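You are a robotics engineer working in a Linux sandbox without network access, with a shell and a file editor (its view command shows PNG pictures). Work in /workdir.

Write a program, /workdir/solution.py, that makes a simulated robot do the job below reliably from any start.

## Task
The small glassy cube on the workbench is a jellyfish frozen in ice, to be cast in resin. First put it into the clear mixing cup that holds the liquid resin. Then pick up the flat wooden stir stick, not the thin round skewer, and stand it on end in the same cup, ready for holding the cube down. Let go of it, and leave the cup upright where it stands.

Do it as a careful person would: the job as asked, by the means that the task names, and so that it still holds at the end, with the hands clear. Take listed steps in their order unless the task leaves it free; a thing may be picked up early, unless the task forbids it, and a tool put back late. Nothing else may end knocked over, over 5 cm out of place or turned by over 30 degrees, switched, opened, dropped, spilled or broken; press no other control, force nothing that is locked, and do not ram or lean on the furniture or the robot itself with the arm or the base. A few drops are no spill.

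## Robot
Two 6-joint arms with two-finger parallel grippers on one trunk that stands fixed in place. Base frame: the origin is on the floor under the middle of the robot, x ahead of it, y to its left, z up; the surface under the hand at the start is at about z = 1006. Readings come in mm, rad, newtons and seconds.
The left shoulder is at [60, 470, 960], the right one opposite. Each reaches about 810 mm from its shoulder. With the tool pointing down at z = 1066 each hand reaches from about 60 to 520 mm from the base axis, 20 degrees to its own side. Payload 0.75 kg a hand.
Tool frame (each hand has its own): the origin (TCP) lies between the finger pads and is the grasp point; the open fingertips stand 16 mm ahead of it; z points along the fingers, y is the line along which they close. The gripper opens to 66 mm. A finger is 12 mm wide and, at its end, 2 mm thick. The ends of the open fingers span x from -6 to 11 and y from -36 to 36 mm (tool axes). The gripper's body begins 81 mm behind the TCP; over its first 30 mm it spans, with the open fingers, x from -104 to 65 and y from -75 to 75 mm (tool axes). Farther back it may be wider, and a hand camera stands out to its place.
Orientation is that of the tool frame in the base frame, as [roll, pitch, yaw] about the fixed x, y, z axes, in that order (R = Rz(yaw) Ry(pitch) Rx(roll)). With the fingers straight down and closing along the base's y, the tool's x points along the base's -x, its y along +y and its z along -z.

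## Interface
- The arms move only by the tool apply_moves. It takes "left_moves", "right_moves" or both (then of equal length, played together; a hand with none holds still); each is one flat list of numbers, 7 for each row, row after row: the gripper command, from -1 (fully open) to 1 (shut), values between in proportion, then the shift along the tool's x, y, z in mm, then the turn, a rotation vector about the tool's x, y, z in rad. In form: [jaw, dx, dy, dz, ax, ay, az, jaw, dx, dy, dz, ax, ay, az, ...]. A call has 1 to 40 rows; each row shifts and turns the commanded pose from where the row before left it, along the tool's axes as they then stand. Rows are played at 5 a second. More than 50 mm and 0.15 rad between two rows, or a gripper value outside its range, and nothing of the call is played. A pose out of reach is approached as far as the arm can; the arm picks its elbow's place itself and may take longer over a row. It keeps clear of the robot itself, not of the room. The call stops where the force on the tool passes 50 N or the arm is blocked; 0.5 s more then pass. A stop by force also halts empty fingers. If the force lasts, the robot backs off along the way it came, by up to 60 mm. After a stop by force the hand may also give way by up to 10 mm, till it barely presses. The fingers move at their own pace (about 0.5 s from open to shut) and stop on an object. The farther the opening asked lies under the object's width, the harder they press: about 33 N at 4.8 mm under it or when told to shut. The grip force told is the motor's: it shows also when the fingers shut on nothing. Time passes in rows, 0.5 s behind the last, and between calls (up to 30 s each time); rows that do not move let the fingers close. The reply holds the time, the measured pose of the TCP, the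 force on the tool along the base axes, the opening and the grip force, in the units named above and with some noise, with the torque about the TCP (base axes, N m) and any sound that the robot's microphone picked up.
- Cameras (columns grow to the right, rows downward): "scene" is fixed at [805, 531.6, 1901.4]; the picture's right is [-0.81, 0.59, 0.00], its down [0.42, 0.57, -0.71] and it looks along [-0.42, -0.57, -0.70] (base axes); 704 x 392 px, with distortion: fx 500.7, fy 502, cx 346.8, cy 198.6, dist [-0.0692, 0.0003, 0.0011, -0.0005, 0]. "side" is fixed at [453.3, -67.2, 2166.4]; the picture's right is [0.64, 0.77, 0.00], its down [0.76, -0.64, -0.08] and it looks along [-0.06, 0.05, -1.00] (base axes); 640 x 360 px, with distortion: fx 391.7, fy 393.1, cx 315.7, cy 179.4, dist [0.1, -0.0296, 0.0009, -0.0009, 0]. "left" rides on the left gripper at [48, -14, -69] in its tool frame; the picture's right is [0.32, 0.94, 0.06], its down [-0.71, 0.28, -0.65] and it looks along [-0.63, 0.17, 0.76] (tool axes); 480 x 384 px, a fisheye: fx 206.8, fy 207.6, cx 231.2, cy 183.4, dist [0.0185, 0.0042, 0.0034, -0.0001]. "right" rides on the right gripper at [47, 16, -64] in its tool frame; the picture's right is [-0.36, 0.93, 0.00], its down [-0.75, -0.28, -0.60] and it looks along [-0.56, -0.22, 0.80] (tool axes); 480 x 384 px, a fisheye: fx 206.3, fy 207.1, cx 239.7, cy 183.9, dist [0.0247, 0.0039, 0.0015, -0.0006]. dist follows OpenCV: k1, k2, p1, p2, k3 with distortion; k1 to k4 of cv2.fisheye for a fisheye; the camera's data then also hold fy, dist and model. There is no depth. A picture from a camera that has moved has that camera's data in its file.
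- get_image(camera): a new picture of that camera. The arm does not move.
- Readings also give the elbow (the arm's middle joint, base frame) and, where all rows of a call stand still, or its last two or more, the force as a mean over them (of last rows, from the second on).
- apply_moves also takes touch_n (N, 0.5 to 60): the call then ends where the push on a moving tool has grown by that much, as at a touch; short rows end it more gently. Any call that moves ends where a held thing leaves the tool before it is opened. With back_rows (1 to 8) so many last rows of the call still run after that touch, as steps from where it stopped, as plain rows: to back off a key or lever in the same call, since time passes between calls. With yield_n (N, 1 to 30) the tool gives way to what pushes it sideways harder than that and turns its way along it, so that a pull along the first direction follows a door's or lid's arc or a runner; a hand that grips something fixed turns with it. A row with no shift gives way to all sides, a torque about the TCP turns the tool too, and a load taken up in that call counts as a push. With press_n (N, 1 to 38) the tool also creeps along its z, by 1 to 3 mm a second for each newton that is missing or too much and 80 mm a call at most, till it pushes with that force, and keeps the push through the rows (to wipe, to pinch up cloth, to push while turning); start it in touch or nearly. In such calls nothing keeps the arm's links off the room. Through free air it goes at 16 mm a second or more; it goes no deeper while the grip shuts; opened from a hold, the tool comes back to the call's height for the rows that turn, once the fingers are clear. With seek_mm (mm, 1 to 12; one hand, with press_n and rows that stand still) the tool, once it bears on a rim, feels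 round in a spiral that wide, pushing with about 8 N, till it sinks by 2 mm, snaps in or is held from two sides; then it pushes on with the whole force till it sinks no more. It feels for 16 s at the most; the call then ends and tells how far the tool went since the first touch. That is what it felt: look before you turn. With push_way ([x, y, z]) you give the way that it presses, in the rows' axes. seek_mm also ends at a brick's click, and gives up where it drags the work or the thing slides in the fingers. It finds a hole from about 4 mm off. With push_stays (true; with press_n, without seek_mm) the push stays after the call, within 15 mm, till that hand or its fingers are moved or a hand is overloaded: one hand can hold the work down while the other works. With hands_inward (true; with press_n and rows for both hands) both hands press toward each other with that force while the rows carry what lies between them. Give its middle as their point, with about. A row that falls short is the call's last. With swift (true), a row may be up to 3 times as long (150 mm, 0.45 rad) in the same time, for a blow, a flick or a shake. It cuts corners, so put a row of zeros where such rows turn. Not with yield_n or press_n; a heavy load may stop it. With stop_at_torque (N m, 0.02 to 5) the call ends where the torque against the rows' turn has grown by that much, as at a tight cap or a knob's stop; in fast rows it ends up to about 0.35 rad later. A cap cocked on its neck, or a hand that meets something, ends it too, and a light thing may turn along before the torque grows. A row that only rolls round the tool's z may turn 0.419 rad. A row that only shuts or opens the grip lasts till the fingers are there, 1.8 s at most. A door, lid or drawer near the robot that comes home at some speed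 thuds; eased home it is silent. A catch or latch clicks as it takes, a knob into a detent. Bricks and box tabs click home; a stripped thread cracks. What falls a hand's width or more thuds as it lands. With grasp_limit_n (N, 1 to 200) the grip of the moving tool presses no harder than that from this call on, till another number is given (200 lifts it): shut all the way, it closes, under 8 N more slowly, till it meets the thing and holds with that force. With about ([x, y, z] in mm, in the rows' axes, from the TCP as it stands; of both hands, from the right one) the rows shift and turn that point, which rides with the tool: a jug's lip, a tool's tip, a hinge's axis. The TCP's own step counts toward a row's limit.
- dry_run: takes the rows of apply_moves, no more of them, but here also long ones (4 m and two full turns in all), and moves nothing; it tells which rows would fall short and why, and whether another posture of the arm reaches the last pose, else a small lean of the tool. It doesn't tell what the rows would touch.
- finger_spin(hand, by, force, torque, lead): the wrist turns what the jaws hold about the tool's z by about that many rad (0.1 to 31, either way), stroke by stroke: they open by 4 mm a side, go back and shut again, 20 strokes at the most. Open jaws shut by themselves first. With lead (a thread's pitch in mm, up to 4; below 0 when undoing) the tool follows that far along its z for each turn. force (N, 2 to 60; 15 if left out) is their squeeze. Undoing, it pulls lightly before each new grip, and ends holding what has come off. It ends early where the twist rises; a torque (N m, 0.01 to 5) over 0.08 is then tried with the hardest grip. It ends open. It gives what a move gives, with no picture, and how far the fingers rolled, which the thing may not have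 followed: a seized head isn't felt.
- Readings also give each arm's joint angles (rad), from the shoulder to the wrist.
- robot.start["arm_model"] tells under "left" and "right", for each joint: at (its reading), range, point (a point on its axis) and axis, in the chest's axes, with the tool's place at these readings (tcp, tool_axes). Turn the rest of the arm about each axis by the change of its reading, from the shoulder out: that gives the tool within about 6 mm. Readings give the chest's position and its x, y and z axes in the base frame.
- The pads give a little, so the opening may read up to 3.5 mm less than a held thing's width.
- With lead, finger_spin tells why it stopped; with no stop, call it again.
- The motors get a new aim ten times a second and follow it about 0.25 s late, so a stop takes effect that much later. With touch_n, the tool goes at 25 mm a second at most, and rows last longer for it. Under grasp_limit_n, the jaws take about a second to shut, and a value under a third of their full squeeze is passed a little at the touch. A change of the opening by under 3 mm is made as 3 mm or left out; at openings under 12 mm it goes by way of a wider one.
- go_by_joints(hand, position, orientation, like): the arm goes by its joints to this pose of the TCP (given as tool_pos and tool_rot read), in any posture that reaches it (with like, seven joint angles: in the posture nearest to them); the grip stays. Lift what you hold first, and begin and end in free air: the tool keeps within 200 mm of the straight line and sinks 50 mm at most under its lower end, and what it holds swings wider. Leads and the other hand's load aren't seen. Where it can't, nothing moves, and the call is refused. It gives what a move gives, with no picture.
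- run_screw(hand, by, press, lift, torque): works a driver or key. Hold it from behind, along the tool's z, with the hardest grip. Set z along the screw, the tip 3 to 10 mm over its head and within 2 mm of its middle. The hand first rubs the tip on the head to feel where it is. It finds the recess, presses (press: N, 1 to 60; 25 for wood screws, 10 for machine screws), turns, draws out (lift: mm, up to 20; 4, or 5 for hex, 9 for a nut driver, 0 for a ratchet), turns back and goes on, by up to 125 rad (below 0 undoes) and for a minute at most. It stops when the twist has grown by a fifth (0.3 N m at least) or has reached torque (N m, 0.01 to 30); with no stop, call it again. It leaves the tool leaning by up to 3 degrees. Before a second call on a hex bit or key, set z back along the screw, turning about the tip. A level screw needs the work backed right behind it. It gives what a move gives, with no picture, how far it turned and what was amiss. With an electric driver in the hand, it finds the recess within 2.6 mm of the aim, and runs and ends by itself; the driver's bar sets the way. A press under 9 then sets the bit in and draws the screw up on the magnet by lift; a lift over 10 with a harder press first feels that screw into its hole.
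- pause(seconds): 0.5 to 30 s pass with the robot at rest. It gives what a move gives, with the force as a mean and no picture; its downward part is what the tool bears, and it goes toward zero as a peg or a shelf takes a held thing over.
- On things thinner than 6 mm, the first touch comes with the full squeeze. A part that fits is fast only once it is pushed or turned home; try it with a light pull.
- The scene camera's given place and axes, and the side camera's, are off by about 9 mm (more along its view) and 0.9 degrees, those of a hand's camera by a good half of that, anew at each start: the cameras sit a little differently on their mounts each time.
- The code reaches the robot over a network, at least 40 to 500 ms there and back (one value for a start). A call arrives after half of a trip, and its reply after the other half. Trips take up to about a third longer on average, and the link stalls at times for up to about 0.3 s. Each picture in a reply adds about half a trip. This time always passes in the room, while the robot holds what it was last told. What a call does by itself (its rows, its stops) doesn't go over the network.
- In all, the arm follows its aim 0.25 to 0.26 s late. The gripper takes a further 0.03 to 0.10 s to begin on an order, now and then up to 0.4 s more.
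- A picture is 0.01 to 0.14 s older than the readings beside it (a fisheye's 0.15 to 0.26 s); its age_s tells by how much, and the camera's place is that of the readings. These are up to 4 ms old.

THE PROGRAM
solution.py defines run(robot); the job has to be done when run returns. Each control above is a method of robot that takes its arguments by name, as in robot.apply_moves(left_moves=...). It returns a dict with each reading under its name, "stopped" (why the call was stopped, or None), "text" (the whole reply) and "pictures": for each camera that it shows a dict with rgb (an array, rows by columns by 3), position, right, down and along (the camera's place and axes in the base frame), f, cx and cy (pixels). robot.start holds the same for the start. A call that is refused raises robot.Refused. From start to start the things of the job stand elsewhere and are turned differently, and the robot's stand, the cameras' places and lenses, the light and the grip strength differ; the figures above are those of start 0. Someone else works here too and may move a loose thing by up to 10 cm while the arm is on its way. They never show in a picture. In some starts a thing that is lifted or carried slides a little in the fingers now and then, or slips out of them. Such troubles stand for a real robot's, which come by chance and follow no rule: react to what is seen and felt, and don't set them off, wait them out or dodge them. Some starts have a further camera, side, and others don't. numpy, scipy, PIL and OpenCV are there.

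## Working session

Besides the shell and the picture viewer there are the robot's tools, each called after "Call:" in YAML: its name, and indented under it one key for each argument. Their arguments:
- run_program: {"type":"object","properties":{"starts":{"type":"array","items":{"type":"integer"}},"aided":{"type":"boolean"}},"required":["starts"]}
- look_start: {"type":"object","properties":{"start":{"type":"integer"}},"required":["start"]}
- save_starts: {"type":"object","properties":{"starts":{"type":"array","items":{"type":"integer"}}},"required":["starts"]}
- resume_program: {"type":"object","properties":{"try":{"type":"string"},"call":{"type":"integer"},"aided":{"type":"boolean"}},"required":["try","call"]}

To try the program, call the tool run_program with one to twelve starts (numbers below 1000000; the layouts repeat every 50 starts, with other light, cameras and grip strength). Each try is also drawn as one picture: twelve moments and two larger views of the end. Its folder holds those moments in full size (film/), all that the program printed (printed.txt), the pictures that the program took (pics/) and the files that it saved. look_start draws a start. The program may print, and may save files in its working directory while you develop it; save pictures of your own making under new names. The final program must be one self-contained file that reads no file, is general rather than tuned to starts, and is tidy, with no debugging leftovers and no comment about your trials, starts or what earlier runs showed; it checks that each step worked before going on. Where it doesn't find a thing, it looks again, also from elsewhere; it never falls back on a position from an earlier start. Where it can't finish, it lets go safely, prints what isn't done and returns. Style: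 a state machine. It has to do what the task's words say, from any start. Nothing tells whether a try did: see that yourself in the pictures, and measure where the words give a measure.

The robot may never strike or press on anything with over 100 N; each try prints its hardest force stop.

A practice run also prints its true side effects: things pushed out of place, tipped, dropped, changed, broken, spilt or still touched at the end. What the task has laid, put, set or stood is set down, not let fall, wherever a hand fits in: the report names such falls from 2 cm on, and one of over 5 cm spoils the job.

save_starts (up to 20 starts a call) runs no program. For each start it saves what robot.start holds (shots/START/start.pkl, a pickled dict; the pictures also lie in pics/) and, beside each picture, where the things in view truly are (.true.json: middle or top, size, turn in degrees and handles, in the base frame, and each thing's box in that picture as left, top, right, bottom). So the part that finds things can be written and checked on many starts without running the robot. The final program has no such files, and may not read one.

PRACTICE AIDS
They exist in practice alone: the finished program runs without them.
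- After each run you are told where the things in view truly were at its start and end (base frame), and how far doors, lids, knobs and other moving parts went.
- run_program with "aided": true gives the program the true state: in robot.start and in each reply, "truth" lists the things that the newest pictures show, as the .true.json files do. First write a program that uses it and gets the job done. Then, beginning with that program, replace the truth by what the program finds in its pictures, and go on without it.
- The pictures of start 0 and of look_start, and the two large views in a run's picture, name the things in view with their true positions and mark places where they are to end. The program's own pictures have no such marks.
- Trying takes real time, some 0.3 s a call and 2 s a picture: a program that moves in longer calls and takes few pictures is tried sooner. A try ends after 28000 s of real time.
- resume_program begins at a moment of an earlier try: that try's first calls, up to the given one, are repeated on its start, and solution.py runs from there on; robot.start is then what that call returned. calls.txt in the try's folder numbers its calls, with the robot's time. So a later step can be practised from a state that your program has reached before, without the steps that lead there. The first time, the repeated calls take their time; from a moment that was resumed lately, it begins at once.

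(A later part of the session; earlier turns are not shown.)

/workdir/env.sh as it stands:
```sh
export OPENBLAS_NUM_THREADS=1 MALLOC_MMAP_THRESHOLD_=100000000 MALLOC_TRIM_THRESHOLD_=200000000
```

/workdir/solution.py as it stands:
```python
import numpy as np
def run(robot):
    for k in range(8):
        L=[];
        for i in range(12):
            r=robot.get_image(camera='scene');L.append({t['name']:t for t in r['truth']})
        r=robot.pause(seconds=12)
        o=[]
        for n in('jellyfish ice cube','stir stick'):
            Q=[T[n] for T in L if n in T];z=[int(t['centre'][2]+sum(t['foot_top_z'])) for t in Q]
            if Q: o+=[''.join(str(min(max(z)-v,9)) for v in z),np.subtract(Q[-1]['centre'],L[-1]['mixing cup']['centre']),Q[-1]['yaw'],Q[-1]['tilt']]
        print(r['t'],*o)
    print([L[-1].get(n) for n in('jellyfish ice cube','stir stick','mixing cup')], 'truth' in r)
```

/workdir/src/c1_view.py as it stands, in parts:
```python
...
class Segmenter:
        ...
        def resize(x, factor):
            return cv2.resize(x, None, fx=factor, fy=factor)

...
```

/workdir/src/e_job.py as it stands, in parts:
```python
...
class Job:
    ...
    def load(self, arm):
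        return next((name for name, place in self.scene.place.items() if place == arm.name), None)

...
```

Call:
run_program:
  starts: [3026,13027,23028,33029,43036,53037,63038,73039,83032,93023,103008,113034]

```text
start 3026: the program ran to its end; ended at 188 s after 180 calls; force stops 0; side effects: none; picture: runs/048_start3026/film.png
truly, at the start (base frame, mm): jellyfish ice cube middle [456.0, 171.0, 930.0], turned -96.0 degrees; mixing cup middle [578.0, -57.0, 972.0], turned 112.0 degrees; stir stick middle [459.0, -271.0, 913.0], turned -105.0 degrees; sanding block middle [471.0, -407.0, 924.0], turned -114.0 degrees; kitchen scale tare button middle [471.0, 385.0, 930.0], slid to -0.0 (shut 0.0, open 2.0); stick tin middle [393.0, -264.0, 964.0], turned -63.0 degrees; sanding block middle [483.0, -573.0, 924.0], turned -43.0 degrees; kitchen scale middle [566.0, 411.0, 920.0], turned -107.0 degrees; hard felt polishing block middle [573.0, -538.0, 926.0], turned -136.0 degrees; tongs middle [586.0, -349.0, 925.0], turned -45.0 degrees; ice cube mould middle [599.0, 588.0, 936.0], turned -57.0 degrees; measuring beaker middle [605.0, 696.0, 945.0], turned -23.0 degrees; vacuum chamber lid middle [648.0, -732.0, 1078.0], turned to -0.0 degrees (shut 0.0, open 105.0)
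truly, at the end (base frame, mm): jellyfish ice cube middle [580.0, -46.0, 988.0], turned -161.0 degrees; mixing cup middle [578.0, -57.0, 972.0], turned 111.0 degrees; stir stick middle [560.0, -85.0, 1008.0], turned 56.0 degrees; stick tin middle [393.0, -264.0, 964.0], turned -63.0 degrees; kitchen scale tare button middle [471.0, 385.0, 930.0], slid to -0.0 (shut 0.0, open 2.0); sanding block middle [471.0, -407.0, 924.0], turned -114.0 degrees; kitchen scale middle [566.0, 411.0, 920.0], turned -107.0 degrees; blue dye bottle cap middle [579.0, 123.0, 1018.0], turned -57.0 degrees; tongs middle [586.0, -349.0, 925.0], turned -45.0 degrees; sanding block middle [483.0, -573.0, 924.0], turned -43.0 degrees
truly, parts that move: kitchen scale tare button slides from 0 (shut) to 2 (open) mm: -0 at the start, -0 to -0 on the way, -0 at the end; vacuum chamber lid turns from 0 (shut) to 105 (open) degrees: -0 at the start, -0 to -0 on the way, -0 at the end
Done: put the cube into the cup
Done: stand the stir stick in the cup

start 13027: the program ran to its end; ended at 219 s after 209 calls; force stops 0; side effects: none; picture: runs/048_start13027/film.png
truly, at the start (base frame, mm): jellyfish ice cube middle [417.0, 136.0, 839.0], turned -78.0 degrees; mixing cup middle [491.0, 70.0, 882.0], turned -78.0 degrees; stir stick middle [513.0, -103.0, 823.0], turned -87.0 degrees; stick tin middle [466.0, -118.0, 874.0], turned -108.0 degrees
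truly, at the end (base frame, mm): jellyfish ice cube middle [499.0, 74.0, 898.0], turned -67.0 degrees; mixing cup middle [491.0, 70.0, 882.0], turned -78.0 degrees; stir stick middle [463.0, 63.0, 916.0], turned -125.0 degrees; stick tin middle [459.0, -119.0, 874.0], turned -109.0 degrees; sanding block middle [538.0, -361.0, 833.0], turned -45.0 degrees
Done: put the cube into the cup
Done: stand the stir stick in the cup

start 23028: the program ran to its end; ended at 299 s after 198 calls; force stops 0; side effects: none; picture: runs/048_start23028/film.png
truly, at the start (base frame, mm): jellyfish ice cube middle [616.0, 198.0, 904.0], turned -55.0 degrees; mixing cup middle [681.0, 106.0, 950.0], turned 87.0 degrees; stir stick middle [621.0, -147.0, 886.0], turned -100.0 degrees; sanding block middle [610.0, -367.0, 897.0], turned -147.0 degrees; sanding block middle [656.0, -490.0, 897.0], turned -140.0 degrees
truly, at the end (base frame, mm): mixing cup middle [681.0, 106.0, 950.0], turned 87.0 degrees; stir stick middle [656.0, 87.0, 988.0], turned -141.0 degrees
truly, parts that move: kitchen scale tare button slides from 0 (shut) to 2 (open) mm: -0 at the start, -0 to -0 on the way, -0 at the end
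Done: put the cube into the cup
Done: stand the stir stick in the cup

start 33029: the program ran to its end; ended at 284 s after 183 calls; force stops 0; side effects: none; picture: runs/048_start33029/film.png
truly, at the start (base frame, mm): jellyfish ice cube middle [471.0, 111.0, 911.0], turned -38.0 degrees; mixing cup middle [636.0, -60.0, 954.0], turned -170.0 degrees; stir stick middle [489.0, -370.0, 895.0], turned -28.0 degrees; stick tin middle [518.0, -289.0, 946.0], turned -97.0 degrees; kitchen scale tare button middle [547.0, 368.0, 911.0], slid to -0.0 (shut 0.0, open 2.0); ice cube mould middle [632.0, 553.0, 916.0], turned -120.0 degrees; distilled water bottle cap middle [683.0, 658.0, 1091.0], turned -10.0 degrees; kitchen scale middle [643.0, 390.0, 902.0], turned -110.0 degrees; measuring beaker middle [598.0, 690.0, 926.0], turned -104.0 degrees
truly, at the end (base frame, mm): jellyfish ice cube middle [649.0, -59.0, 970.0], turned -91.0 degrees; mixing cup middle [636.0, -60.0, 954.0], turned -170.0 degrees; stir stick middle [609.0, -61.0, 987.0], turned 39.0 degrees; stick tin middle [518.0, -289.0, 946.0], turned -97.0 degrees; kitchen scale tare button middle [547.0, 368.0, 911.0], slid to -0.0 (shut 0.0, open 2.0)
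truly, parts that move: kitchen scale tare button slides from 0 (shut) to 2 (open) mm: -0 at the start, -0 to -0 on the way, -0 at the end
Done: put the cube into the cup
Done: stand the stir stick in the cup

start 43036: the program ran to its end; ended at 216 s after 197 calls; force stops 0; side effects: none; picture: runs/048_start43036/film.png
truly, at the start (base frame, mm): jellyfish ice cube middle [425.0, 127.0, 916.0], turned 79.0 degrees; mixing cup middle [631.0, 48.0, 961.0], turned 179.0 degrees; stir stick middle [502.0, -166.0, 898.0], turned -98.0 degrees; sanding block middle [509.0, -477.0, 910.0], turned -148.0 degrees; kitchen scale tare button middle [548.0, 370.0, 916.0], slid to -0.0 (shut 0.0, open 2.0); kitchen scale middle [589.0, 466.0, 906.0], turned -56.0 degrees; sanding block middle [552.0, -315.0, 910.0], turned -129.0 degrees; stick tin middle [434.0, -166.0, 953.0], turned -136.0 degrees; hard felt polishing block middle [600.0, -377.0, 912.0], turned -135.0 degrees; blue dye bottle cap middle [568.0, 179.0, 997.0], turned -74.0 degrees; ice cube mould middle [583.0, 681.0, 920.0], turned -120.0 degrees; measuring beaker middle [526.0, 768.0, 929.0], turned -32.0 degrees; vacuum chamber lid middle [650.0, -725.0, 1060.0], turned to -0.0 degrees (shut 0.0, open 105.0)
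truly, at the end (base frame, mm): mixing cup middle [631.0, 48.0, 961.0], turned 179.0 degrees; stir stick middle [607.0, 30.0, 997.0], turned -154.0 degrees; stick tin middle [434.0, -166.0, 953.0], turned -136.0 degrees; blue dye bottle cap middle [568.0, 179.0, 997.0], turned -74.0 degrees; sanding block middle [509.0, -477.0, 910.0], turned -148.0 degrees; kitchen scale tare button middle [548.0, 370.0, 916.0], slid to -0.0 (shut 0.0, open 2.0); sanding block middle [552.0, -315.0, 910.0], turned -129.0 degrees; blue dye bottle middle [568.0, 179.0, 949.0], turned -74.0 degrees; hard felt polishing block middle [600.0, -377.0, 912.0], turned -135.0 degrees
truly, parts that move: kitchen scale tare button slides from 0 (shut) to 2 (open) mm: -0 at the start, -0 to -0 on the way, -0 at the end; vacuum chamber lid turns from 0 (shut) to 105 (open) degrees: -0 at the start, -0 to -0 on the way, -0 at the end; dial turns from 0 (shut) to 355 (open) degrees: 0 at the start, 0 to 0 on the way, 0 at the end; curing box drawer slides from 0 (shut) to 128 (open) mm: 0 at the start, 0 to 0 on the way, 0 at the end
Done: put the cube into the cup
Done: stand the stir stick in the cup

start 53037: the program ran to its end; ended at 228 s after 192 calls; force stops 0; side effects: none; picture: runs/048_start53037/film.png
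truly, at the start (base frame, mm): jellyfish ice cube middle [322.0, 90.0, 918.0], turned -123.0 degrees; mixing cup middle [565.0, -8.0, 964.0], turned 145.0 degrees; stir stick middle [503.0, -229.0, 901.0], turned -91.0 degrees; sanding block middle [511.0, -396.0, 912.0], turned -113.0 degrees; kitchen scale tare button middle [556.0, 477.0, 919.0], slid to -0.0 (shut 0.0, open 2.0); sanding block middle [556.0, -501.0, 912.0], turned -89.0 degrees; stick tin middle [442.0, -217.0, 956.0], turned -76.0 degrees; hard felt polishing block middle [635.0, -425.0, 914.0], turned -63.0 degrees; kitchen scale middle [634.0, 549.0, 908.0], turned -80.0 degrees; spare mixing cup middle [664.0, 338.0, 962.0], turned -82.0 degrees; ice cube mould middle [581.0, 712.0, 924.0], turned -97.0 degrees
truly, at the end (base frame, mm): jellyfish ice cube middle [578.0, -2.0, 975.0], turned -163.0 degrees; mixing cup middle [565.0, -8.0, 964.0], turned 145.0 degrees; stir stick middle [536.0, -17.0, 1000.0], turned -162.0 degrees; stick tin middle [442.0, -217.0, 956.0], turned -76.0 degrees; sanding block middle [511.0, -396.0, 912.0], turned -113.0 degrees; kitchen scale tare button middle [556.0, 477.0, 919.0], slid to -0.0 (shut 0.0, open 2.0); sanding block middle [556.0, -501.0, 912.0], turned -89.0 degrees
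truly, parts that move: kitchen scale tare button slides from 0 (shut) to 2 (open) mm: -0 at the start, -0 to -0 on the way, -0 at the end
Done: put the cube into the cup
Done: stand the stir stick in the cup

start 63038: the program ran to its end; ended at 233 s after 196 calls; force stops 0; side effects: none; picture: runs/048_start63038/film.png
truly, at the start (base frame, mm): jellyfish ice cube middle [483.0, 133.0, 908.0], turned -57.0 degrees; mixing cup middle [589.0, -64.0, 949.0], turned 126.0 degrees; stir stick middle [565.0, -259.0, 891.0], turned -101.0 degrees; stick tin middle [521.0, -243.0, 941.0], turned -141.0 degrees; measuring beaker middle [577.0, 631.0, 922.0], turned -73.0 degrees; blue dye bottle cap middle [587.0, 82.0, 992.0], turned -131.0 degrees; ice cube mould middle [639.0, 553.0, 913.0], turned -64.0 degrees
truly, at the end (base frame, mm): jellyfish ice cube middle [596.0, -62.0, 967.0], turned -26.0 degrees; mixing cup middle [590.0, -64.0, 949.0], turned 126.0 degrees; stir stick middle [560.0, -71.0, 983.0], turned -168.0 degrees; stick tin middle [518.0, -243.0, 941.0], turned -141.0 degrees
truly, parts that move: kitchen scale tare button slides from 0 (shut) to 2 (open) mm: -0 at the start, -0 to -0 on the way, -0 at the end; curing box drawer slides from 0 (shut) to 117 (open) mm: 0 at the start, 0 to 0 on the way, 0 at the end; curing box start button slides from 0 (shut) to 1 (open) mm: -0 at the start, -0 to -0 on the way, -0 at the end; vacuum chamber lid turns from 0 (shut) to 105 (open) degrees: -0 at the start, -0 to -0 on the way, -0 at the end
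Done: put the cube into the cup
Done: stand the stir stick in the cup

start 73039: the program ran to its end; ended at 345 s after 338 calls; force stops 0; side effects: none; picture: runs/048_start73039/film.png
truly, at the start (base frame, mm): jellyfish ice cube middle [414.0, 1.0, 812.0], turned -32.0 degrees; mixing cup middle [564.0, 31.0, 854.0], turned -172.0 degrees; stir stick middle [585.0, -223.0, 796.0], turned -105.0 degrees; stick tin middle [525.0, -223.0, 846.0], turned -49.0 degrees; blue dye bottle cap middle [643.0, 112.0, 888.0], turned -110.0 degrees
truly, at the end (base frame, mm): jellyfish ice cube middle [576.0, 36.0, 871.0], turned -73.0 degrees; mixing cup middle [564.0, 31.0, 854.0], turned -172.0 degrees; stir stick middle [539.0, 21.0, 887.0], turned -122.0 degrees; stick tin middle [525.0, -223.0, 846.0], turned -49.0 degrees; kitchen scale tare button middle [571.0, 379.0, 812.0], slid to -0.0 (shut 0.0, open 2.0)
truly, parts that move: kitchen scale tare button slides from 0 (shut) to 2 (open) mm: -0 at the start, -0 to -0 on the way, -0 at the end; dial turns from 0 (shut) to 355 (open) degrees: 0 at the start, 0 to 0 on the way, 0 at the end; curing box drawer slides from 0 (shut) to 118 (open) mm: 0 at the start, 0 to 0 on the way, 0 at the end; curing box start button slides from 0 (shut) to 1 (open) mm: -0 at the start, -0 to -0 on the way, -0 at the end; vacuum chamber lid turns from 0 (shut) to 105 (open) degrees: -0 at the start, -0 to -0 on the way, -0 at the end
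Done: put the cube into the cup
Done: stand the stir stick in the cup

start 83032: the program ran to its end; ended at 314 s after 307 calls; force stops 0; side effects: none; picture: runs/048_start83032/film.png
truly, at the start (base frame, mm): jellyfish ice cube middle [457.0, 578.0, 1031.0], turned 179.0 degrees; mixing cup middle [689.0, 417.0, 1077.0], turned -142.0 degrees; stir stick middle [653.0, 194.0, 1013.0], turned -89.0 degrees; vent valve middle [681.0, -418.0, 1184.0], turned to 0.0 degrees (shut 0.0, open 90.0); pump valve middle [698.0, -501.0, 1184.0], turned to 0.0 degrees (shut 0.0, open 90.0)
truly, at the end (base frame, mm): jellyfish ice cube middle [703.0, 417.0, 1086.0], turned 178.0 degrees; mixing cup middle [689.0, 417.0, 1077.0], turned -142.0 degrees; stir stick middle [658.0, 415.0, 1113.0], turned -6.0 degrees; stick tin middle [596.0, 212.0, 1068.0], turned -141.0 degrees; vent valve middle [681.0, -418.0, 1184.0], turned to 0.0 degrees (shut 0.0, open 90.0)
truly, parts that move: vent valve turns from 0 (shut) to 90 (open) degrees: 0 at the start, 0 to 0 on the way, 0 at the end; pump valve turns from 0 (shut) to 90 (open) degrees: 0 at the start, 0 to 0 on the way, 0 at the end; kitchen scale tare button slides from 0 (shut) to 2 (open) mm: -0 at the start, -0 to -0 on the way, -0 at the end; curing box drawer slides from 0 (shut) to 131 (open) mm: 0 at the start, 0 to 0 on the way, 0 at the end
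Done: put the cube into the cup
Done: stand the stir stick in the cup

start 93023: the program ran to its end; ended at 299 s after 253 calls; force stops 0; side effects: none; picture: runs/048_start93023/film.png
truly, at the start (base frame, mm): jellyfish ice cube middle [549.0, 120.0, 937.0], turned 94.0 degrees; mixing cup middle [623.0, -113.0, 983.0], turned 76.0 degrees; stir stick middle [453.0, -281.0, 919.0], turned -108.0 degrees; stick tin middle [395.0, -276.0, 974.0], turned -77.0 degrees; sanding block middle [434.0, -611.0, 930.0], turned -75.0 degrees; sanding block middle [536.0, -487.0, 930.0], turned -118.0 degrees; tongs middle [588.0, -352.0, 933.0], turned -66.0 degrees; hard felt polishing block middle [580.0, -624.0, 932.0], turned -86.0 degrees
truly, at the end (base frame, mm): jellyfish ice cube middle [636.0, -107.0, 992.0], turned 28.0 degrees; mixing cup middle [624.0, -113.0, 983.0], turned 76.0 degrees; stir stick middle [597.0, -132.0, 1020.0], turned 172.0 degrees; stick tin middle [395.0, -276.0, 974.0], turned -77.0 degrees; sanding block middle [536.0, -487.0, 930.0], turned -118.0 degrees; sanding block middle [434.0, -611.0, 930.0], turned -75.0 degrees; tongs middle [588.0, -352.0, 933.0], turned -66.0 degrees
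truly, parts that move: kitchen scale tare button slides from 0 (shut) to 2 (open) mm: -0 at the start, -0 to -0 on the way, -0 at the end
Done: put the cube into the cup
Done: stand the stir stick in the cup

start 103008: the program ran to its end; ended at 282 s after 190 calls; force stops 0; side effects: none; picture: runs/048_start103008/film.png
truly, at the start (base frame, mm): jellyfish ice cube middle [370.0, 171.0, 881.0], turned 117.0 degrees; mixing cup middle [582.0, 24.0, 926.0], turned -124.0 degrees; stir stick middle [481.0, -211.0, 863.0], turned -97.0 degrees; stick tin middle [425.0, -191.0, 918.0], turned -55.0 degrees; blue dye bottle cap middle [620.0, 150.0, 956.0], turned -30.0 degrees; blue dye bottle middle [620.0, 150.0, 911.0], turned -30.0 degrees
truly, at the end (base frame, mm): jellyfish ice cube middle [596.0, 29.0, 937.0], turned 111.0 degrees; mixing cup middle [583.0, 23.0, 926.0], turned -125.0 degrees; stir stick middle [552.0, 18.0, 962.0], turned -128.0 degrees; stick tin middle [425.0, -191.0, 918.0], turned -55.0 degrees; sanding block middle [496.0, -423.0, 873.0], turned -97.0 degrees; kitchen scale tare button middle [529.0, 470.0, 881.0], slid to -0.0 (shut 0.0, open 2.0)
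truly, parts that move: kitchen scale tare button slides from 0 (shut) to 2 (open) mm: -0 at the start, -0 to -0 on the way, -0 at the end; curing box drawer slides from 0 (shut) to 129 (open) mm: 0 at the start, 0 to 0 on the way, 0 at the end
Done: put the cube into the cup
Done: stand the stir stick in the cup

start 113034: the program ran to its end; ended at 284 s after 238 calls; force stops 0; side effects: none; picture: runs/048_start113034/film.png
truly, at the start (base frame, mm): jellyfish ice cube middle [455.0, -66.0, 1006.0], turned 44.0 degrees; mixing cup middle [645.0, -174.0, 1052.0], turned 21.0 degrees; stir stick middle [629.0, -413.0, 988.0], turned -85.0 degrees; stick tin middle [572.0, -406.0, 1044.0], turned -81.0 degrees; measuring beaker middle [586.0, 548.0, 1023.0], turned -42.0 degrees; ice cube mould middle [635.0, 437.0, 1014.0], turned -27.0 degrees
truly, at the end (base frame, mm): jellyfish ice cube middle [655.0, -167.0, 1061.0], turned -28.0 degrees; mixing cup middle [645.0, -174.0, 1052.0], turned 21.0 degrees; stir stick middle [611.0, -187.0, 1092.0], turned -149.0 degrees; stick tin middle [569.0, -406.0, 1044.0], turned -81.0 degrees
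truly, parts that move: kitchen scale tare button slides from 0 (shut) to 2 (open) mm: -0 at the start, -0 to -0 on the way, -0 at the end
Done: put the cube into the cup
Done: stand the stir stick in the cup
```

```bash
cd /workdir && ls -la solution.py && wc solution.py && ls runs | tail -15 && ls runs/048_start23028 runs/048_start43036
```

```text
-rw-r--r-- 1 agent agent 336348 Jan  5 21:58 solution.py
  3958  12245 336348 solution.py
047_start2022
047_start2024
047_start2025
048_start103008
048_start113034
048_start13027
048_start23028
048_start3026
048_start33029
048_start43036
048_start53037
048_start63038
048_start73039
048_start83032
048_start93023
runs/048_start23028:
calls.txt
film
film.png
pics
printed.txt
solution.py

runs/048_start43036:
calls.txt
film
film.png
pics
printed.txt
solution.py
```

View /workdir/runs/048_start23028/film.png

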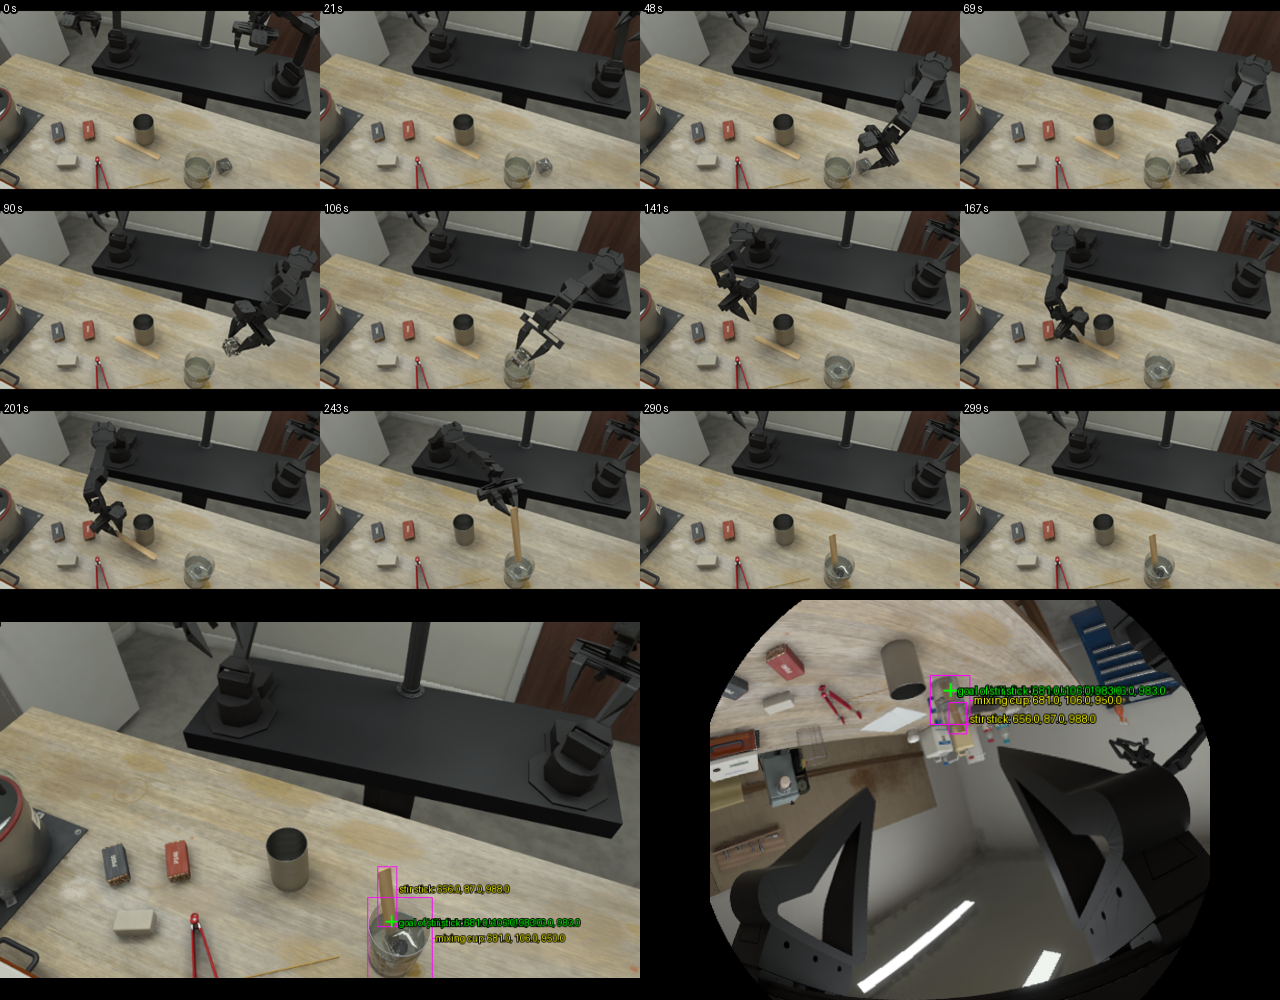

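View /workdir/runs/048_start43036/film.png

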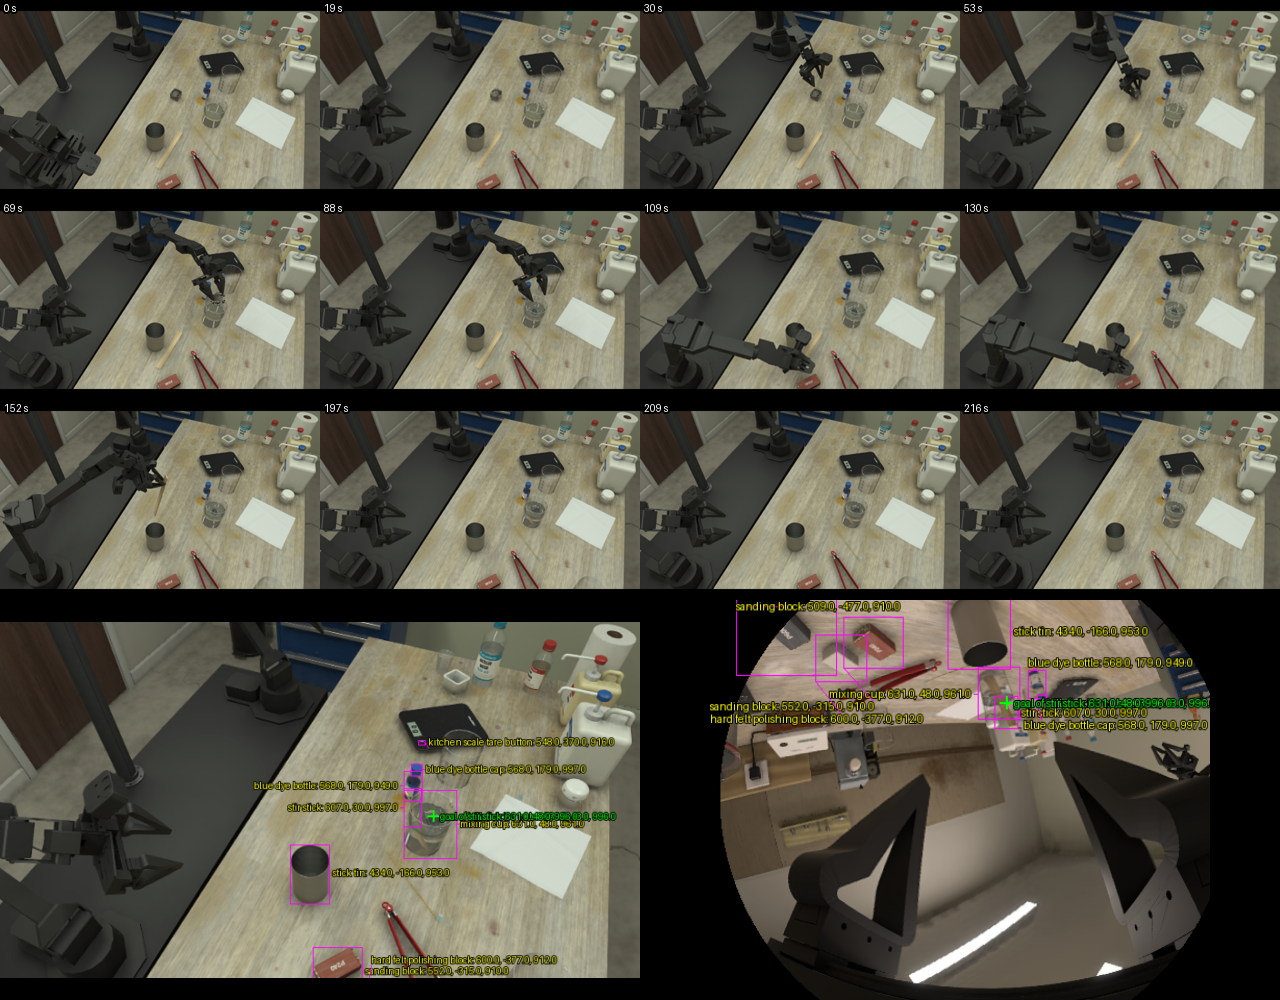

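```bash
cd /workdir && cat runs/048_start23028/printed.txt | tail -30; echo ----; cat runs/048_start43036/printed.txt | tail -30; ls runs/048_start23028/pics | tail -8; ls runs/048_start43036/pics | tail -8
```

```text
Done: put the cube into the cup
Done: stand the stir stick in the cup
----
Done: put the cube into the cup
Done: stand the stir stick in the cup
220_scene.json
220_scene.png
221_side.json
221_side.png
222_left.json
222_left.png
223_right.json
223_right.png
217_scene.json
217_scene.png
218_side.json
218_side.png
219_left.json
219_left.png
220_right.json
220_right.png
```

```bash
cd /workdir && . ./env.sh && python - <<'E'
import cv2, json, glob, numpy as np
def crop(run, cup):
    out=[]
    for cam in ('scene','side'):
        f=sorted(glob.glob(f'runs/{run}/pics/*_{cam}.png'))[-1]
        j=json.load(open(f[:-4]+'.json')); im=cv2.imread(f)
        d=np.array(cup)-np.array(j['position'])
        x=d@np.array(j['right'])/(d@np.array(j['along'])); y=d@np.array(j['down'])/(d@np.array(j['along']))
        u=j['cx']+j['f']*x; v=j['cy']+j['f']*y
        r=int(j['f']*110/np.linalg.norm(d))
        c=cv2.getRectSubPix(im,(2*r,2*r),(float(u),float(v)))
        out.append(cv2.resize(c,(380,380),interpolation=cv2.INTER_CUBIC))
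    return np.hstack(out)
cv2.imwrite('/tmp/z.png',np.vstack([crop('048_start23028',[681,106,960]),crop('048_start43036',[631,48,970])]))
E
```

```text
(no output)
```

View /tmp/z.png

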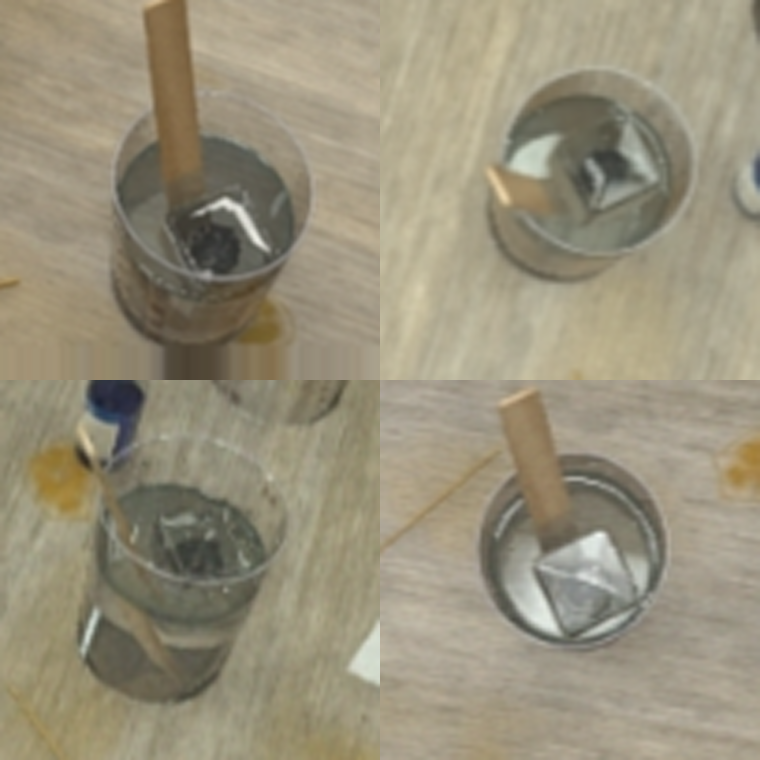

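Call:
run_program:
  starts: [40,41,42,43,44,45,46,47,48,49]

```text
start 40: the program ran to its end; ended at 213 s after 200 calls; force stops 0; side effects: none; picture: runs/049_start40/film.png
truly, at the start (base frame, mm): jellyfish ice cube middle [499.0, 132.0, 846.0], turned 146.0 degrees; mixing cup middle [512.0, 21.0, 889.0], turned 11.0 degrees; stir stick middle [506.0, -142.0, 829.0], turned -109.0 degrees; stick tin middle [455.0, -136.0, 881.0], turned -127.0 degrees; sanding block middle [487.0, -310.0, 839.0], turned -49.0 degrees
truly, at the end (base frame, mm): jellyfish ice cube middle [525.0, 26.0, 905.0], turned 111.0 degrees; mixing cup middle [512.0, 21.0, 889.0], turned 11.0 degrees; stir stick middle [484.0, 13.0, 924.0], turned -124.0 degrees; sanding block middle [487.0, -310.0, 839.0], turned -49.0 degrees; stick tin middle [451.0, -135.0, 881.0], turned -128.0 degrees; sanding block middle [520.0, -457.0, 839.0], turned -149.0 degrees
truly, parts that move: kitchen scale tare button slides from 0 (shut) to 2 (open) mm: -0 at the start, -0 to -0 on the way, -0 at the end; curing box drawer slides from 0 (shut) to 122 (open) mm: 0 at the start, 0 to 0 on the way, 0 at the end
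Done: put the cube into the cup
Done: stand the stir stick in the cup

start 41: the program ran to its end; ended at 226 s after 221 calls; force stops 0; side effects: none; picture: runs/049_start41/film.png
truly, at the start (base frame, mm): jellyfish ice cube middle [508.0, 55.0, 979.0], turned 77.0 degrees; mixing cup middle [535.0, -96.0, 1025.0], turned -104.0 degrees; stir stick middle [532.0, -281.0, 961.0], turned -103.0 degrees; stick tin middle [475.0, -268.0, 1017.0], turned -65.0 degrees; sanding block middle [632.0, -461.0, 974.0], turned -103.0 degrees; sanding block middle [623.0, -623.0, 974.0], turned -121.0 degrees; kitchen scale tare button middle [686.0, 376.0, 979.0], slid to -0.0 (shut 0.0, open 2.0); tongs middle [696.0, -349.0, 975.0], turned 9.0 degrees
truly, at the end (base frame, mm): jellyfish ice cube middle [549.0, -95.0, 1035.0], turned -85.0 degrees; mixing cup middle [535.0, -96.0, 1025.0], turned -104.0 degrees; stir stick middle [504.0, -101.0, 1063.0], turned -130.0 degrees; stick tin middle [475.0, -268.0, 1017.0], turned -65.0 degrees
truly, parts that move: kitchen scale tare button slides from 0 (shut) to 2 (open) mm: -0 at the start, -0 to -0 on the way, -0 at the end
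Done: put the cube into the cup
Done: stand the stir stick in the cup

start 42: the program ran to its end; ended at 305 s after 223 calls; force stops 0; side effects: none; picture: runs/049_start42/film.png
truly, at the start (base frame, mm): jellyfish ice cube middle [531.0, 167.0, 988.0], turned 98.0 degrees; mixing cup middle [597.0, -65.0, 1034.0], turned 127.0 degrees; stir stick middle [650.0, -281.0, 970.0], turned -102.0 degrees; stick tin middle [576.0, -273.0, 1025.0], turned -103.0 degrees; kitchen scale tare button middle [633.0, 487.0, 988.0], slid to -0.0 (shut 0.0, open 2.0); ice cube mould middle [633.0, 647.0, 993.0], turned -42.0 degrees; sanding block middle [671.0, -593.0, 982.0], turned -39.0 degrees; measuring beaker middle [593.0, 741.0, 1004.0], turned -66.0 degrees
truly, at the end (base frame, mm): jellyfish ice cube middle [610.0, -57.0, 1043.0], turned -54.0 degrees; mixing cup middle [598.0, -65.0, 1034.0], turned 128.0 degrees; stir stick middle [572.0, -83.0, 1071.0], turned 173.0 degrees; stick tin middle [576.0, -273.0, 1025.0], turned -103.0 degrees
truly, parts that move: kitchen scale tare button slides from 0 (shut) to 2 (open) mm: -0 at the start, -0 to -0 on the way, -0 at the end; curing box drawer slides from 0 (shut) to 130 (open) mm: 0 at the start, 0 to 0 on the way, 0 at the end; curing box start button slides from 0 (shut) to 2 (open) mm: -0 at the start, -0 to -0 on the way, -0 at the end; vacuum chamber lid turns from 0 (shut) to 105 (open) degrees: -0 at the start, -0 to -0 on the way, -0 at the end
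Done: put the cube into the cup
Done: stand the stir stick in the cup

start 43: the program ran to its end; ended at 227 s after 190 calls; force stops 0; side effects: none; picture: runs/049_start43/film.png
truly, at the start (base frame, mm): jellyfish ice cube middle [339.0, 165.0, 831.0], turned 44.0 degrees; mixing cup middle [442.0, 11.0, 874.0], turned -88.0 degrees; stir stick middle [460.0, -141.0, 814.0], turned -99.0 degrees; stick tin middle [406.0, -144.0, 866.0], turned -39.0 degrees; sanding block middle [488.0, -292.0, 825.0], turned -90.0 degrees; bamboo skewer middle [584.0, -74.0, 814.0], turned -52.0 degrees; blue dye bottle cap middle [639.0, 228.0, 898.0], turned -44.0 degrees
truly, at the end (base frame, mm): jellyfish ice cube middle [453.0, 15.0, 890.0], turned 24.0 degrees; mixing cup middle [442.0, 11.0, 874.0], turned -88.0 degrees; stir stick middle [417.0, 0.0, 907.0], turned -159.0 degrees; stick tin middle [405.0, -144.0, 866.0], turned -40.0 degrees; sanding block middle [488.0, -292.0, 825.0], turned -90.0 degrees; sanding block middle [579.0, -384.0, 825.0], turned -32.0 degrees; blue dye bottle cap middle [639.0, 228.0, 898.0], turned -44.0 degrees
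Done: put the cube into the cup
Done: stand the stir stick in the cup

start 44: the program ran to its end; ended at 237 s after 192 calls; force stops 0; side effects: none; picture: runs/049_start44/film.png
truly, at the start (base frame, mm): jellyfish ice cube middle [447.0, -4.0, 1005.0], turned 91.0 degrees; mixing cup middle [636.0, -151.0, 1051.0], turned -55.0 degrees; stir stick middle [626.0, -364.0, 987.0], turned -96.0 degrees; stick tin middle [558.0, -378.0, 1043.0], turned -136.0 degrees; measuring beaker middle [599.0, 527.0, 1021.0], turned -45.0 degrees; sanding block middle [637.0, -592.0, 999.0], turned -91.0 degrees; ice cube mould middle [667.0, 454.0, 1013.0], turned -90.0 degrees
truly, at the end (base frame, mm): jellyfish ice cube middle [649.0, -147.0, 1061.0], turned 14.0 degrees; mixing cup middle [636.0, -151.0, 1051.0], turned -55.0 degrees; stir stick middle [605.0, -157.0, 1088.0], turned -125.0 degrees; stick tin middle [558.0, -378.0, 1043.0], turned -136.0 degrees
truly, parts that move: kitchen scale tare button slides from 0 (shut) to 2 (open) mm: -0 at the start, -0 to -0 on the way, -0 at the end
Done: put the cube into the cup
Done: stand the stir stick in the cup

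start 45: the program ran to its end; ended at 275 s after 182 calls; force stops 0; side effects: none; picture: runs/049_start45/film.png
truly, at the start (base frame, mm): jellyfish ice cube middle [379.0, 153.0, 816.0], turned 31.0 degrees; mixing cup middle [394.0, 6.0, 857.0], turned -85.0 degrees; stir stick middle [398.0, -183.0, 799.0], turned -113.0 degrees; stick tin middle [335.0, -181.0, 850.0], turned -147.0 degrees; bamboo skewer middle [512.0, -116.0, 799.0], turned -32.0 degrees; sanding block middle [364.0, -366.0, 809.0], turned -78.0 degrees; tongs middle [584.0, -212.0, 813.0], turned -71.0 degrees
truly, at the end (base frame, mm): jellyfish ice cube middle [400.0, 10.0, 876.0], turned 31.0 degrees; mixing cup middle [394.0, 6.0, 857.0], turned -85.0 degrees; stir stick middle [371.0, -7.0, 888.0], turned -152.0 degrees; sanding block middle [364.0, -366.0, 809.0], turned -78.0 degrees; stick tin middle [335.0, -181.0, 850.0], turned -147.0 degrees; sanding block middle [389.0, -493.0, 809.0], turned -52.0 degrees; hard felt polishing block middle [525.0, -431.0, 811.0], turned -72.0 degrees
truly, parts that move: kitchen scale tare button slides from 0 (shut) to 2 (open) mm: -0 at the start, -0 to -0 on the way, -0 at the end
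Done: put the cube into the cup
Done: stand the stir stick in the cup

start 46: the program ran to its end; ended at 257 s after 224 calls; force stops 0; side effects: none; picture: runs/049_start46/film.png
truly, at the start (base frame, mm): jellyfish ice cube middle [555.0, 116.0, 939.0], turned -9.0 degrees; mixing cup middle [573.0, -7.0, 985.0], turned 7.0 degrees; stir stick middle [462.0, -287.0, 921.0], turned -103.0 degrees; stick tin middle [408.0, -276.0, 976.0], turned -123.0 degrees; sanding block middle [491.0, -454.0, 932.0], turned -125.0 degrees; sanding block middle [547.0, -633.0, 932.0], turned -153.0 degrees; hard felt polishing block middle [612.0, -537.0, 934.0], turned -101.0 degrees; tongs middle [624.0, -303.0, 935.0], turned 0.0 degrees
truly, at the end (base frame, mm): jellyfish ice cube middle [588.0, -4.0, 994.0], turned -74.0 degrees; mixing cup middle [574.0, -8.0, 985.0], turned 7.0 degrees; stir stick middle [541.0, -11.0, 1023.0], turned -131.0 degrees; stick tin middle [408.0, -276.0, 976.0], turned -123.0 degrees; sanding block middle [491.0, -454.0, 932.0], turned -125.0 degrees
truly, parts that move: kitchen scale tare button slides from 0 (shut) to 2 (open) mm: -0 at the start, -0 to -0 on the way, -0 at the end
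Done: put the cube into the cup
Done: stand the stir stick in the cup

start 47: the program ran to its end; ended at 240 s after 203 calls; force stops 0; side effects: none; picture: runs/049_start47/film.png
truly, at the start (base frame, mm): jellyfish ice cube middle [318.0, 240.0, 982.0], turned -155.0 degrees; mixing cup middle [594.0, 174.0, 1028.0], turned -13.0 degrees; stir stick middle [491.0, -119.0, 964.0], turned -98.0 degrees; sanding block middle [502.0, -410.0, 976.0], turned -150.0 degrees; sanding block middle [550.0, -276.0, 976.0], turned -65.0 degrees; kitchen scale tare button middle [639.0, 528.0, 982.0], slid to -0.0 (shut 0.0, open 2.0); stick tin middle [427.0, -125.0, 1019.0], turned -35.0 degrees; vacuum chamber lid middle [670.0, -638.0, 1139.0], turned to -0.0 degrees (shut 0.0, open 105.0); blue dye bottle cap middle [648.0, 258.0, 1072.0], turned -65.0 degrees; hard felt polishing block middle [676.0, -379.0, 978.0], turned -44.0 degrees; blue dye bottle middle [648.0, 258.0, 1020.0], turned -65.0 degrees; pump valve middle [554.0, -824.0, 1128.0], turned to 0.0 degrees (shut 0.0, open 90.0)
truly, at the end (base frame, mm): mixing cup middle [594.0, 173.0, 1028.0], turned -11.0 degrees; stir stick middle [572.0, 152.0, 1063.0], turned -143.0 degrees; stick tin middle [427.0, -125.0, 1019.0], turned -35.0 degrees; sanding block middle [502.0, -410.0, 976.0], turned -150.0 degrees; sanding block middle [550.0, -276.0, 976.0], turned -65.0 degrees; blue dye bottle cap middle [648.0, 258.0, 1072.0], turned -65.0 degrees
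truly, parts that move: kitchen scale tare button slides from 0 (shut) to 2 (open) mm: -0 at the start, -0 to -0 on the way, -0 at the end; vacuum chamber lid turns from 0 (shut) to 105 (open) degrees: -0 at the start, -0 to -0 on the way, -0 at the end; pump valve turns from 0 (shut) to 90 (open) degrees: 0 at the start, 0 to 0 on the way, 0 at the end
Done: put the cube into the cup
Done: stand the stir stick in the cup

start 48: the program ran to its end; ended at 266 s after 252 calls; force stops 0; side effects: none; picture: runs/049_start48/film.png
truly, at the start (base frame, mm): jellyfish ice cube middle [520.0, 148.0, 911.0], turned 180.0 degrees; mixing cup middle [641.0, 92.0, 957.0], turned -178.0 degrees; stir stick middle [486.0, -47.0, 893.0], turned -174.0 degrees; kitchen scale tare button middle [656.0, 471.0, 911.0], slid to -0.0 (shut 0.0, open 2.0)
truly, at the end (base frame, mm): jellyfish ice cube middle [651.0, 101.0, 967.0], turned 132.0 degrees; mixing cup middle [641.0, 92.0, 957.0], turned -178.0 degrees; stir stick middle [616.0, 72.0, 994.0], turned -135.0 degrees; stick tin middle [529.0, -124.0, 949.0], turned -111.0 degrees
truly, parts that move: kitchen scale tare button slides from 0 (shut) to 2 (open) mm: -0 at the start, -0 to -0 on the way, -0 at the end
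GRIP failed: the stick is not in the fingers
Done: put the cube into the cup
Done: stand the stir stick in the cup

start 49: the program ran to its end; ended at 336 s after 300 calls; force stops 0; side effects: none; picture: runs/049_start49/film.png
truly, at the start (base frame, mm): jellyfish ice cube middle [557.0, -133.0, 998.0], turned 44.0 degrees; mixing cup middle [671.0, -341.0, 1044.0], turned 169.0 degrees; stir stick middle [684.0, -573.0, 980.0], turned -95.0 degrees; stick tin middle [621.0, -578.0, 1035.0], turned -63.0 degrees; measuring beaker middle [668.0, 442.0, 1014.0], turned -98.0 degrees; ice cube mould middle [659.0, 344.0, 1006.0], turned -79.0 degrees
truly, at the end (base frame, mm): mixing cup middle [671.0, -340.0, 1044.0], turned 169.0 degrees; stir stick middle [642.0, -354.0, 1083.0], turned 17.0 degrees
truly, parts that move: kitchen scale tare button slides from 0 (shut) to 2 (open) mm: -0 at the start, -0 to -0 on the way, -0 at the end
Done: put the cube into the cup
Done: stand the stir stick in the cup
```

```bash
cd /workdir && . ./env.sh && python - <<'E'
import cv2, json, glob, numpy as np
cups={40:[512,21,889],41:[535,-96,1025],42:[598,-65,1034],43:[442,11,874],44:[636,-151,1051],45:[394,6,857],46:[574,-8,985],47:[594,173,1028],48:[641,92,957],49:[671,-340,1044]}
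def crop(run, cup, cam):
    fs=sorted(glob.glob(f'runs/{run}/pics/*_{cam}.png'))
    if not fs: return np.zeros((250,250,3),np.uint8)
    f=fs[-1]
    j=json.load(open(f[:-4]+'.json')); im=cv2.imread(f)
    d=np.array(cup)+[0,0,25]-np.array(j['position'])
    x=d@np.array(j['right'])/(d@np.array(j['along'])); y=d@np.array(j['down'])/(d@np.array(j['along']))
    u=j['cx']+j['f']*x; v=j['cy']+j['f']*y
    r=int(j['f']*125/np.linalg.norm(d))
    c=cv2.getRectSubPix(im,(2*r,2*r),(float(u),float(v)))
    c=cv2.resize(c,(250,250),interpolation=cv2.INTER_CUBIC)
    cv2.putText(c,run[-2:]+' '+cam,(4,16),0,.55,(0,255,255),2)
    return c
rows=[]
for ks in ([40,41,42,43,44],[45,46,47,48,49]):
    for cam in ('scene','side'):
        rows.append(np.hstack([crop(f'049_start{k}',cups[k],cam) for k in ks]))
cv2.imwrite('/tmp/z.png',np.vstack(rows))
E
```

```text
(no output)
```

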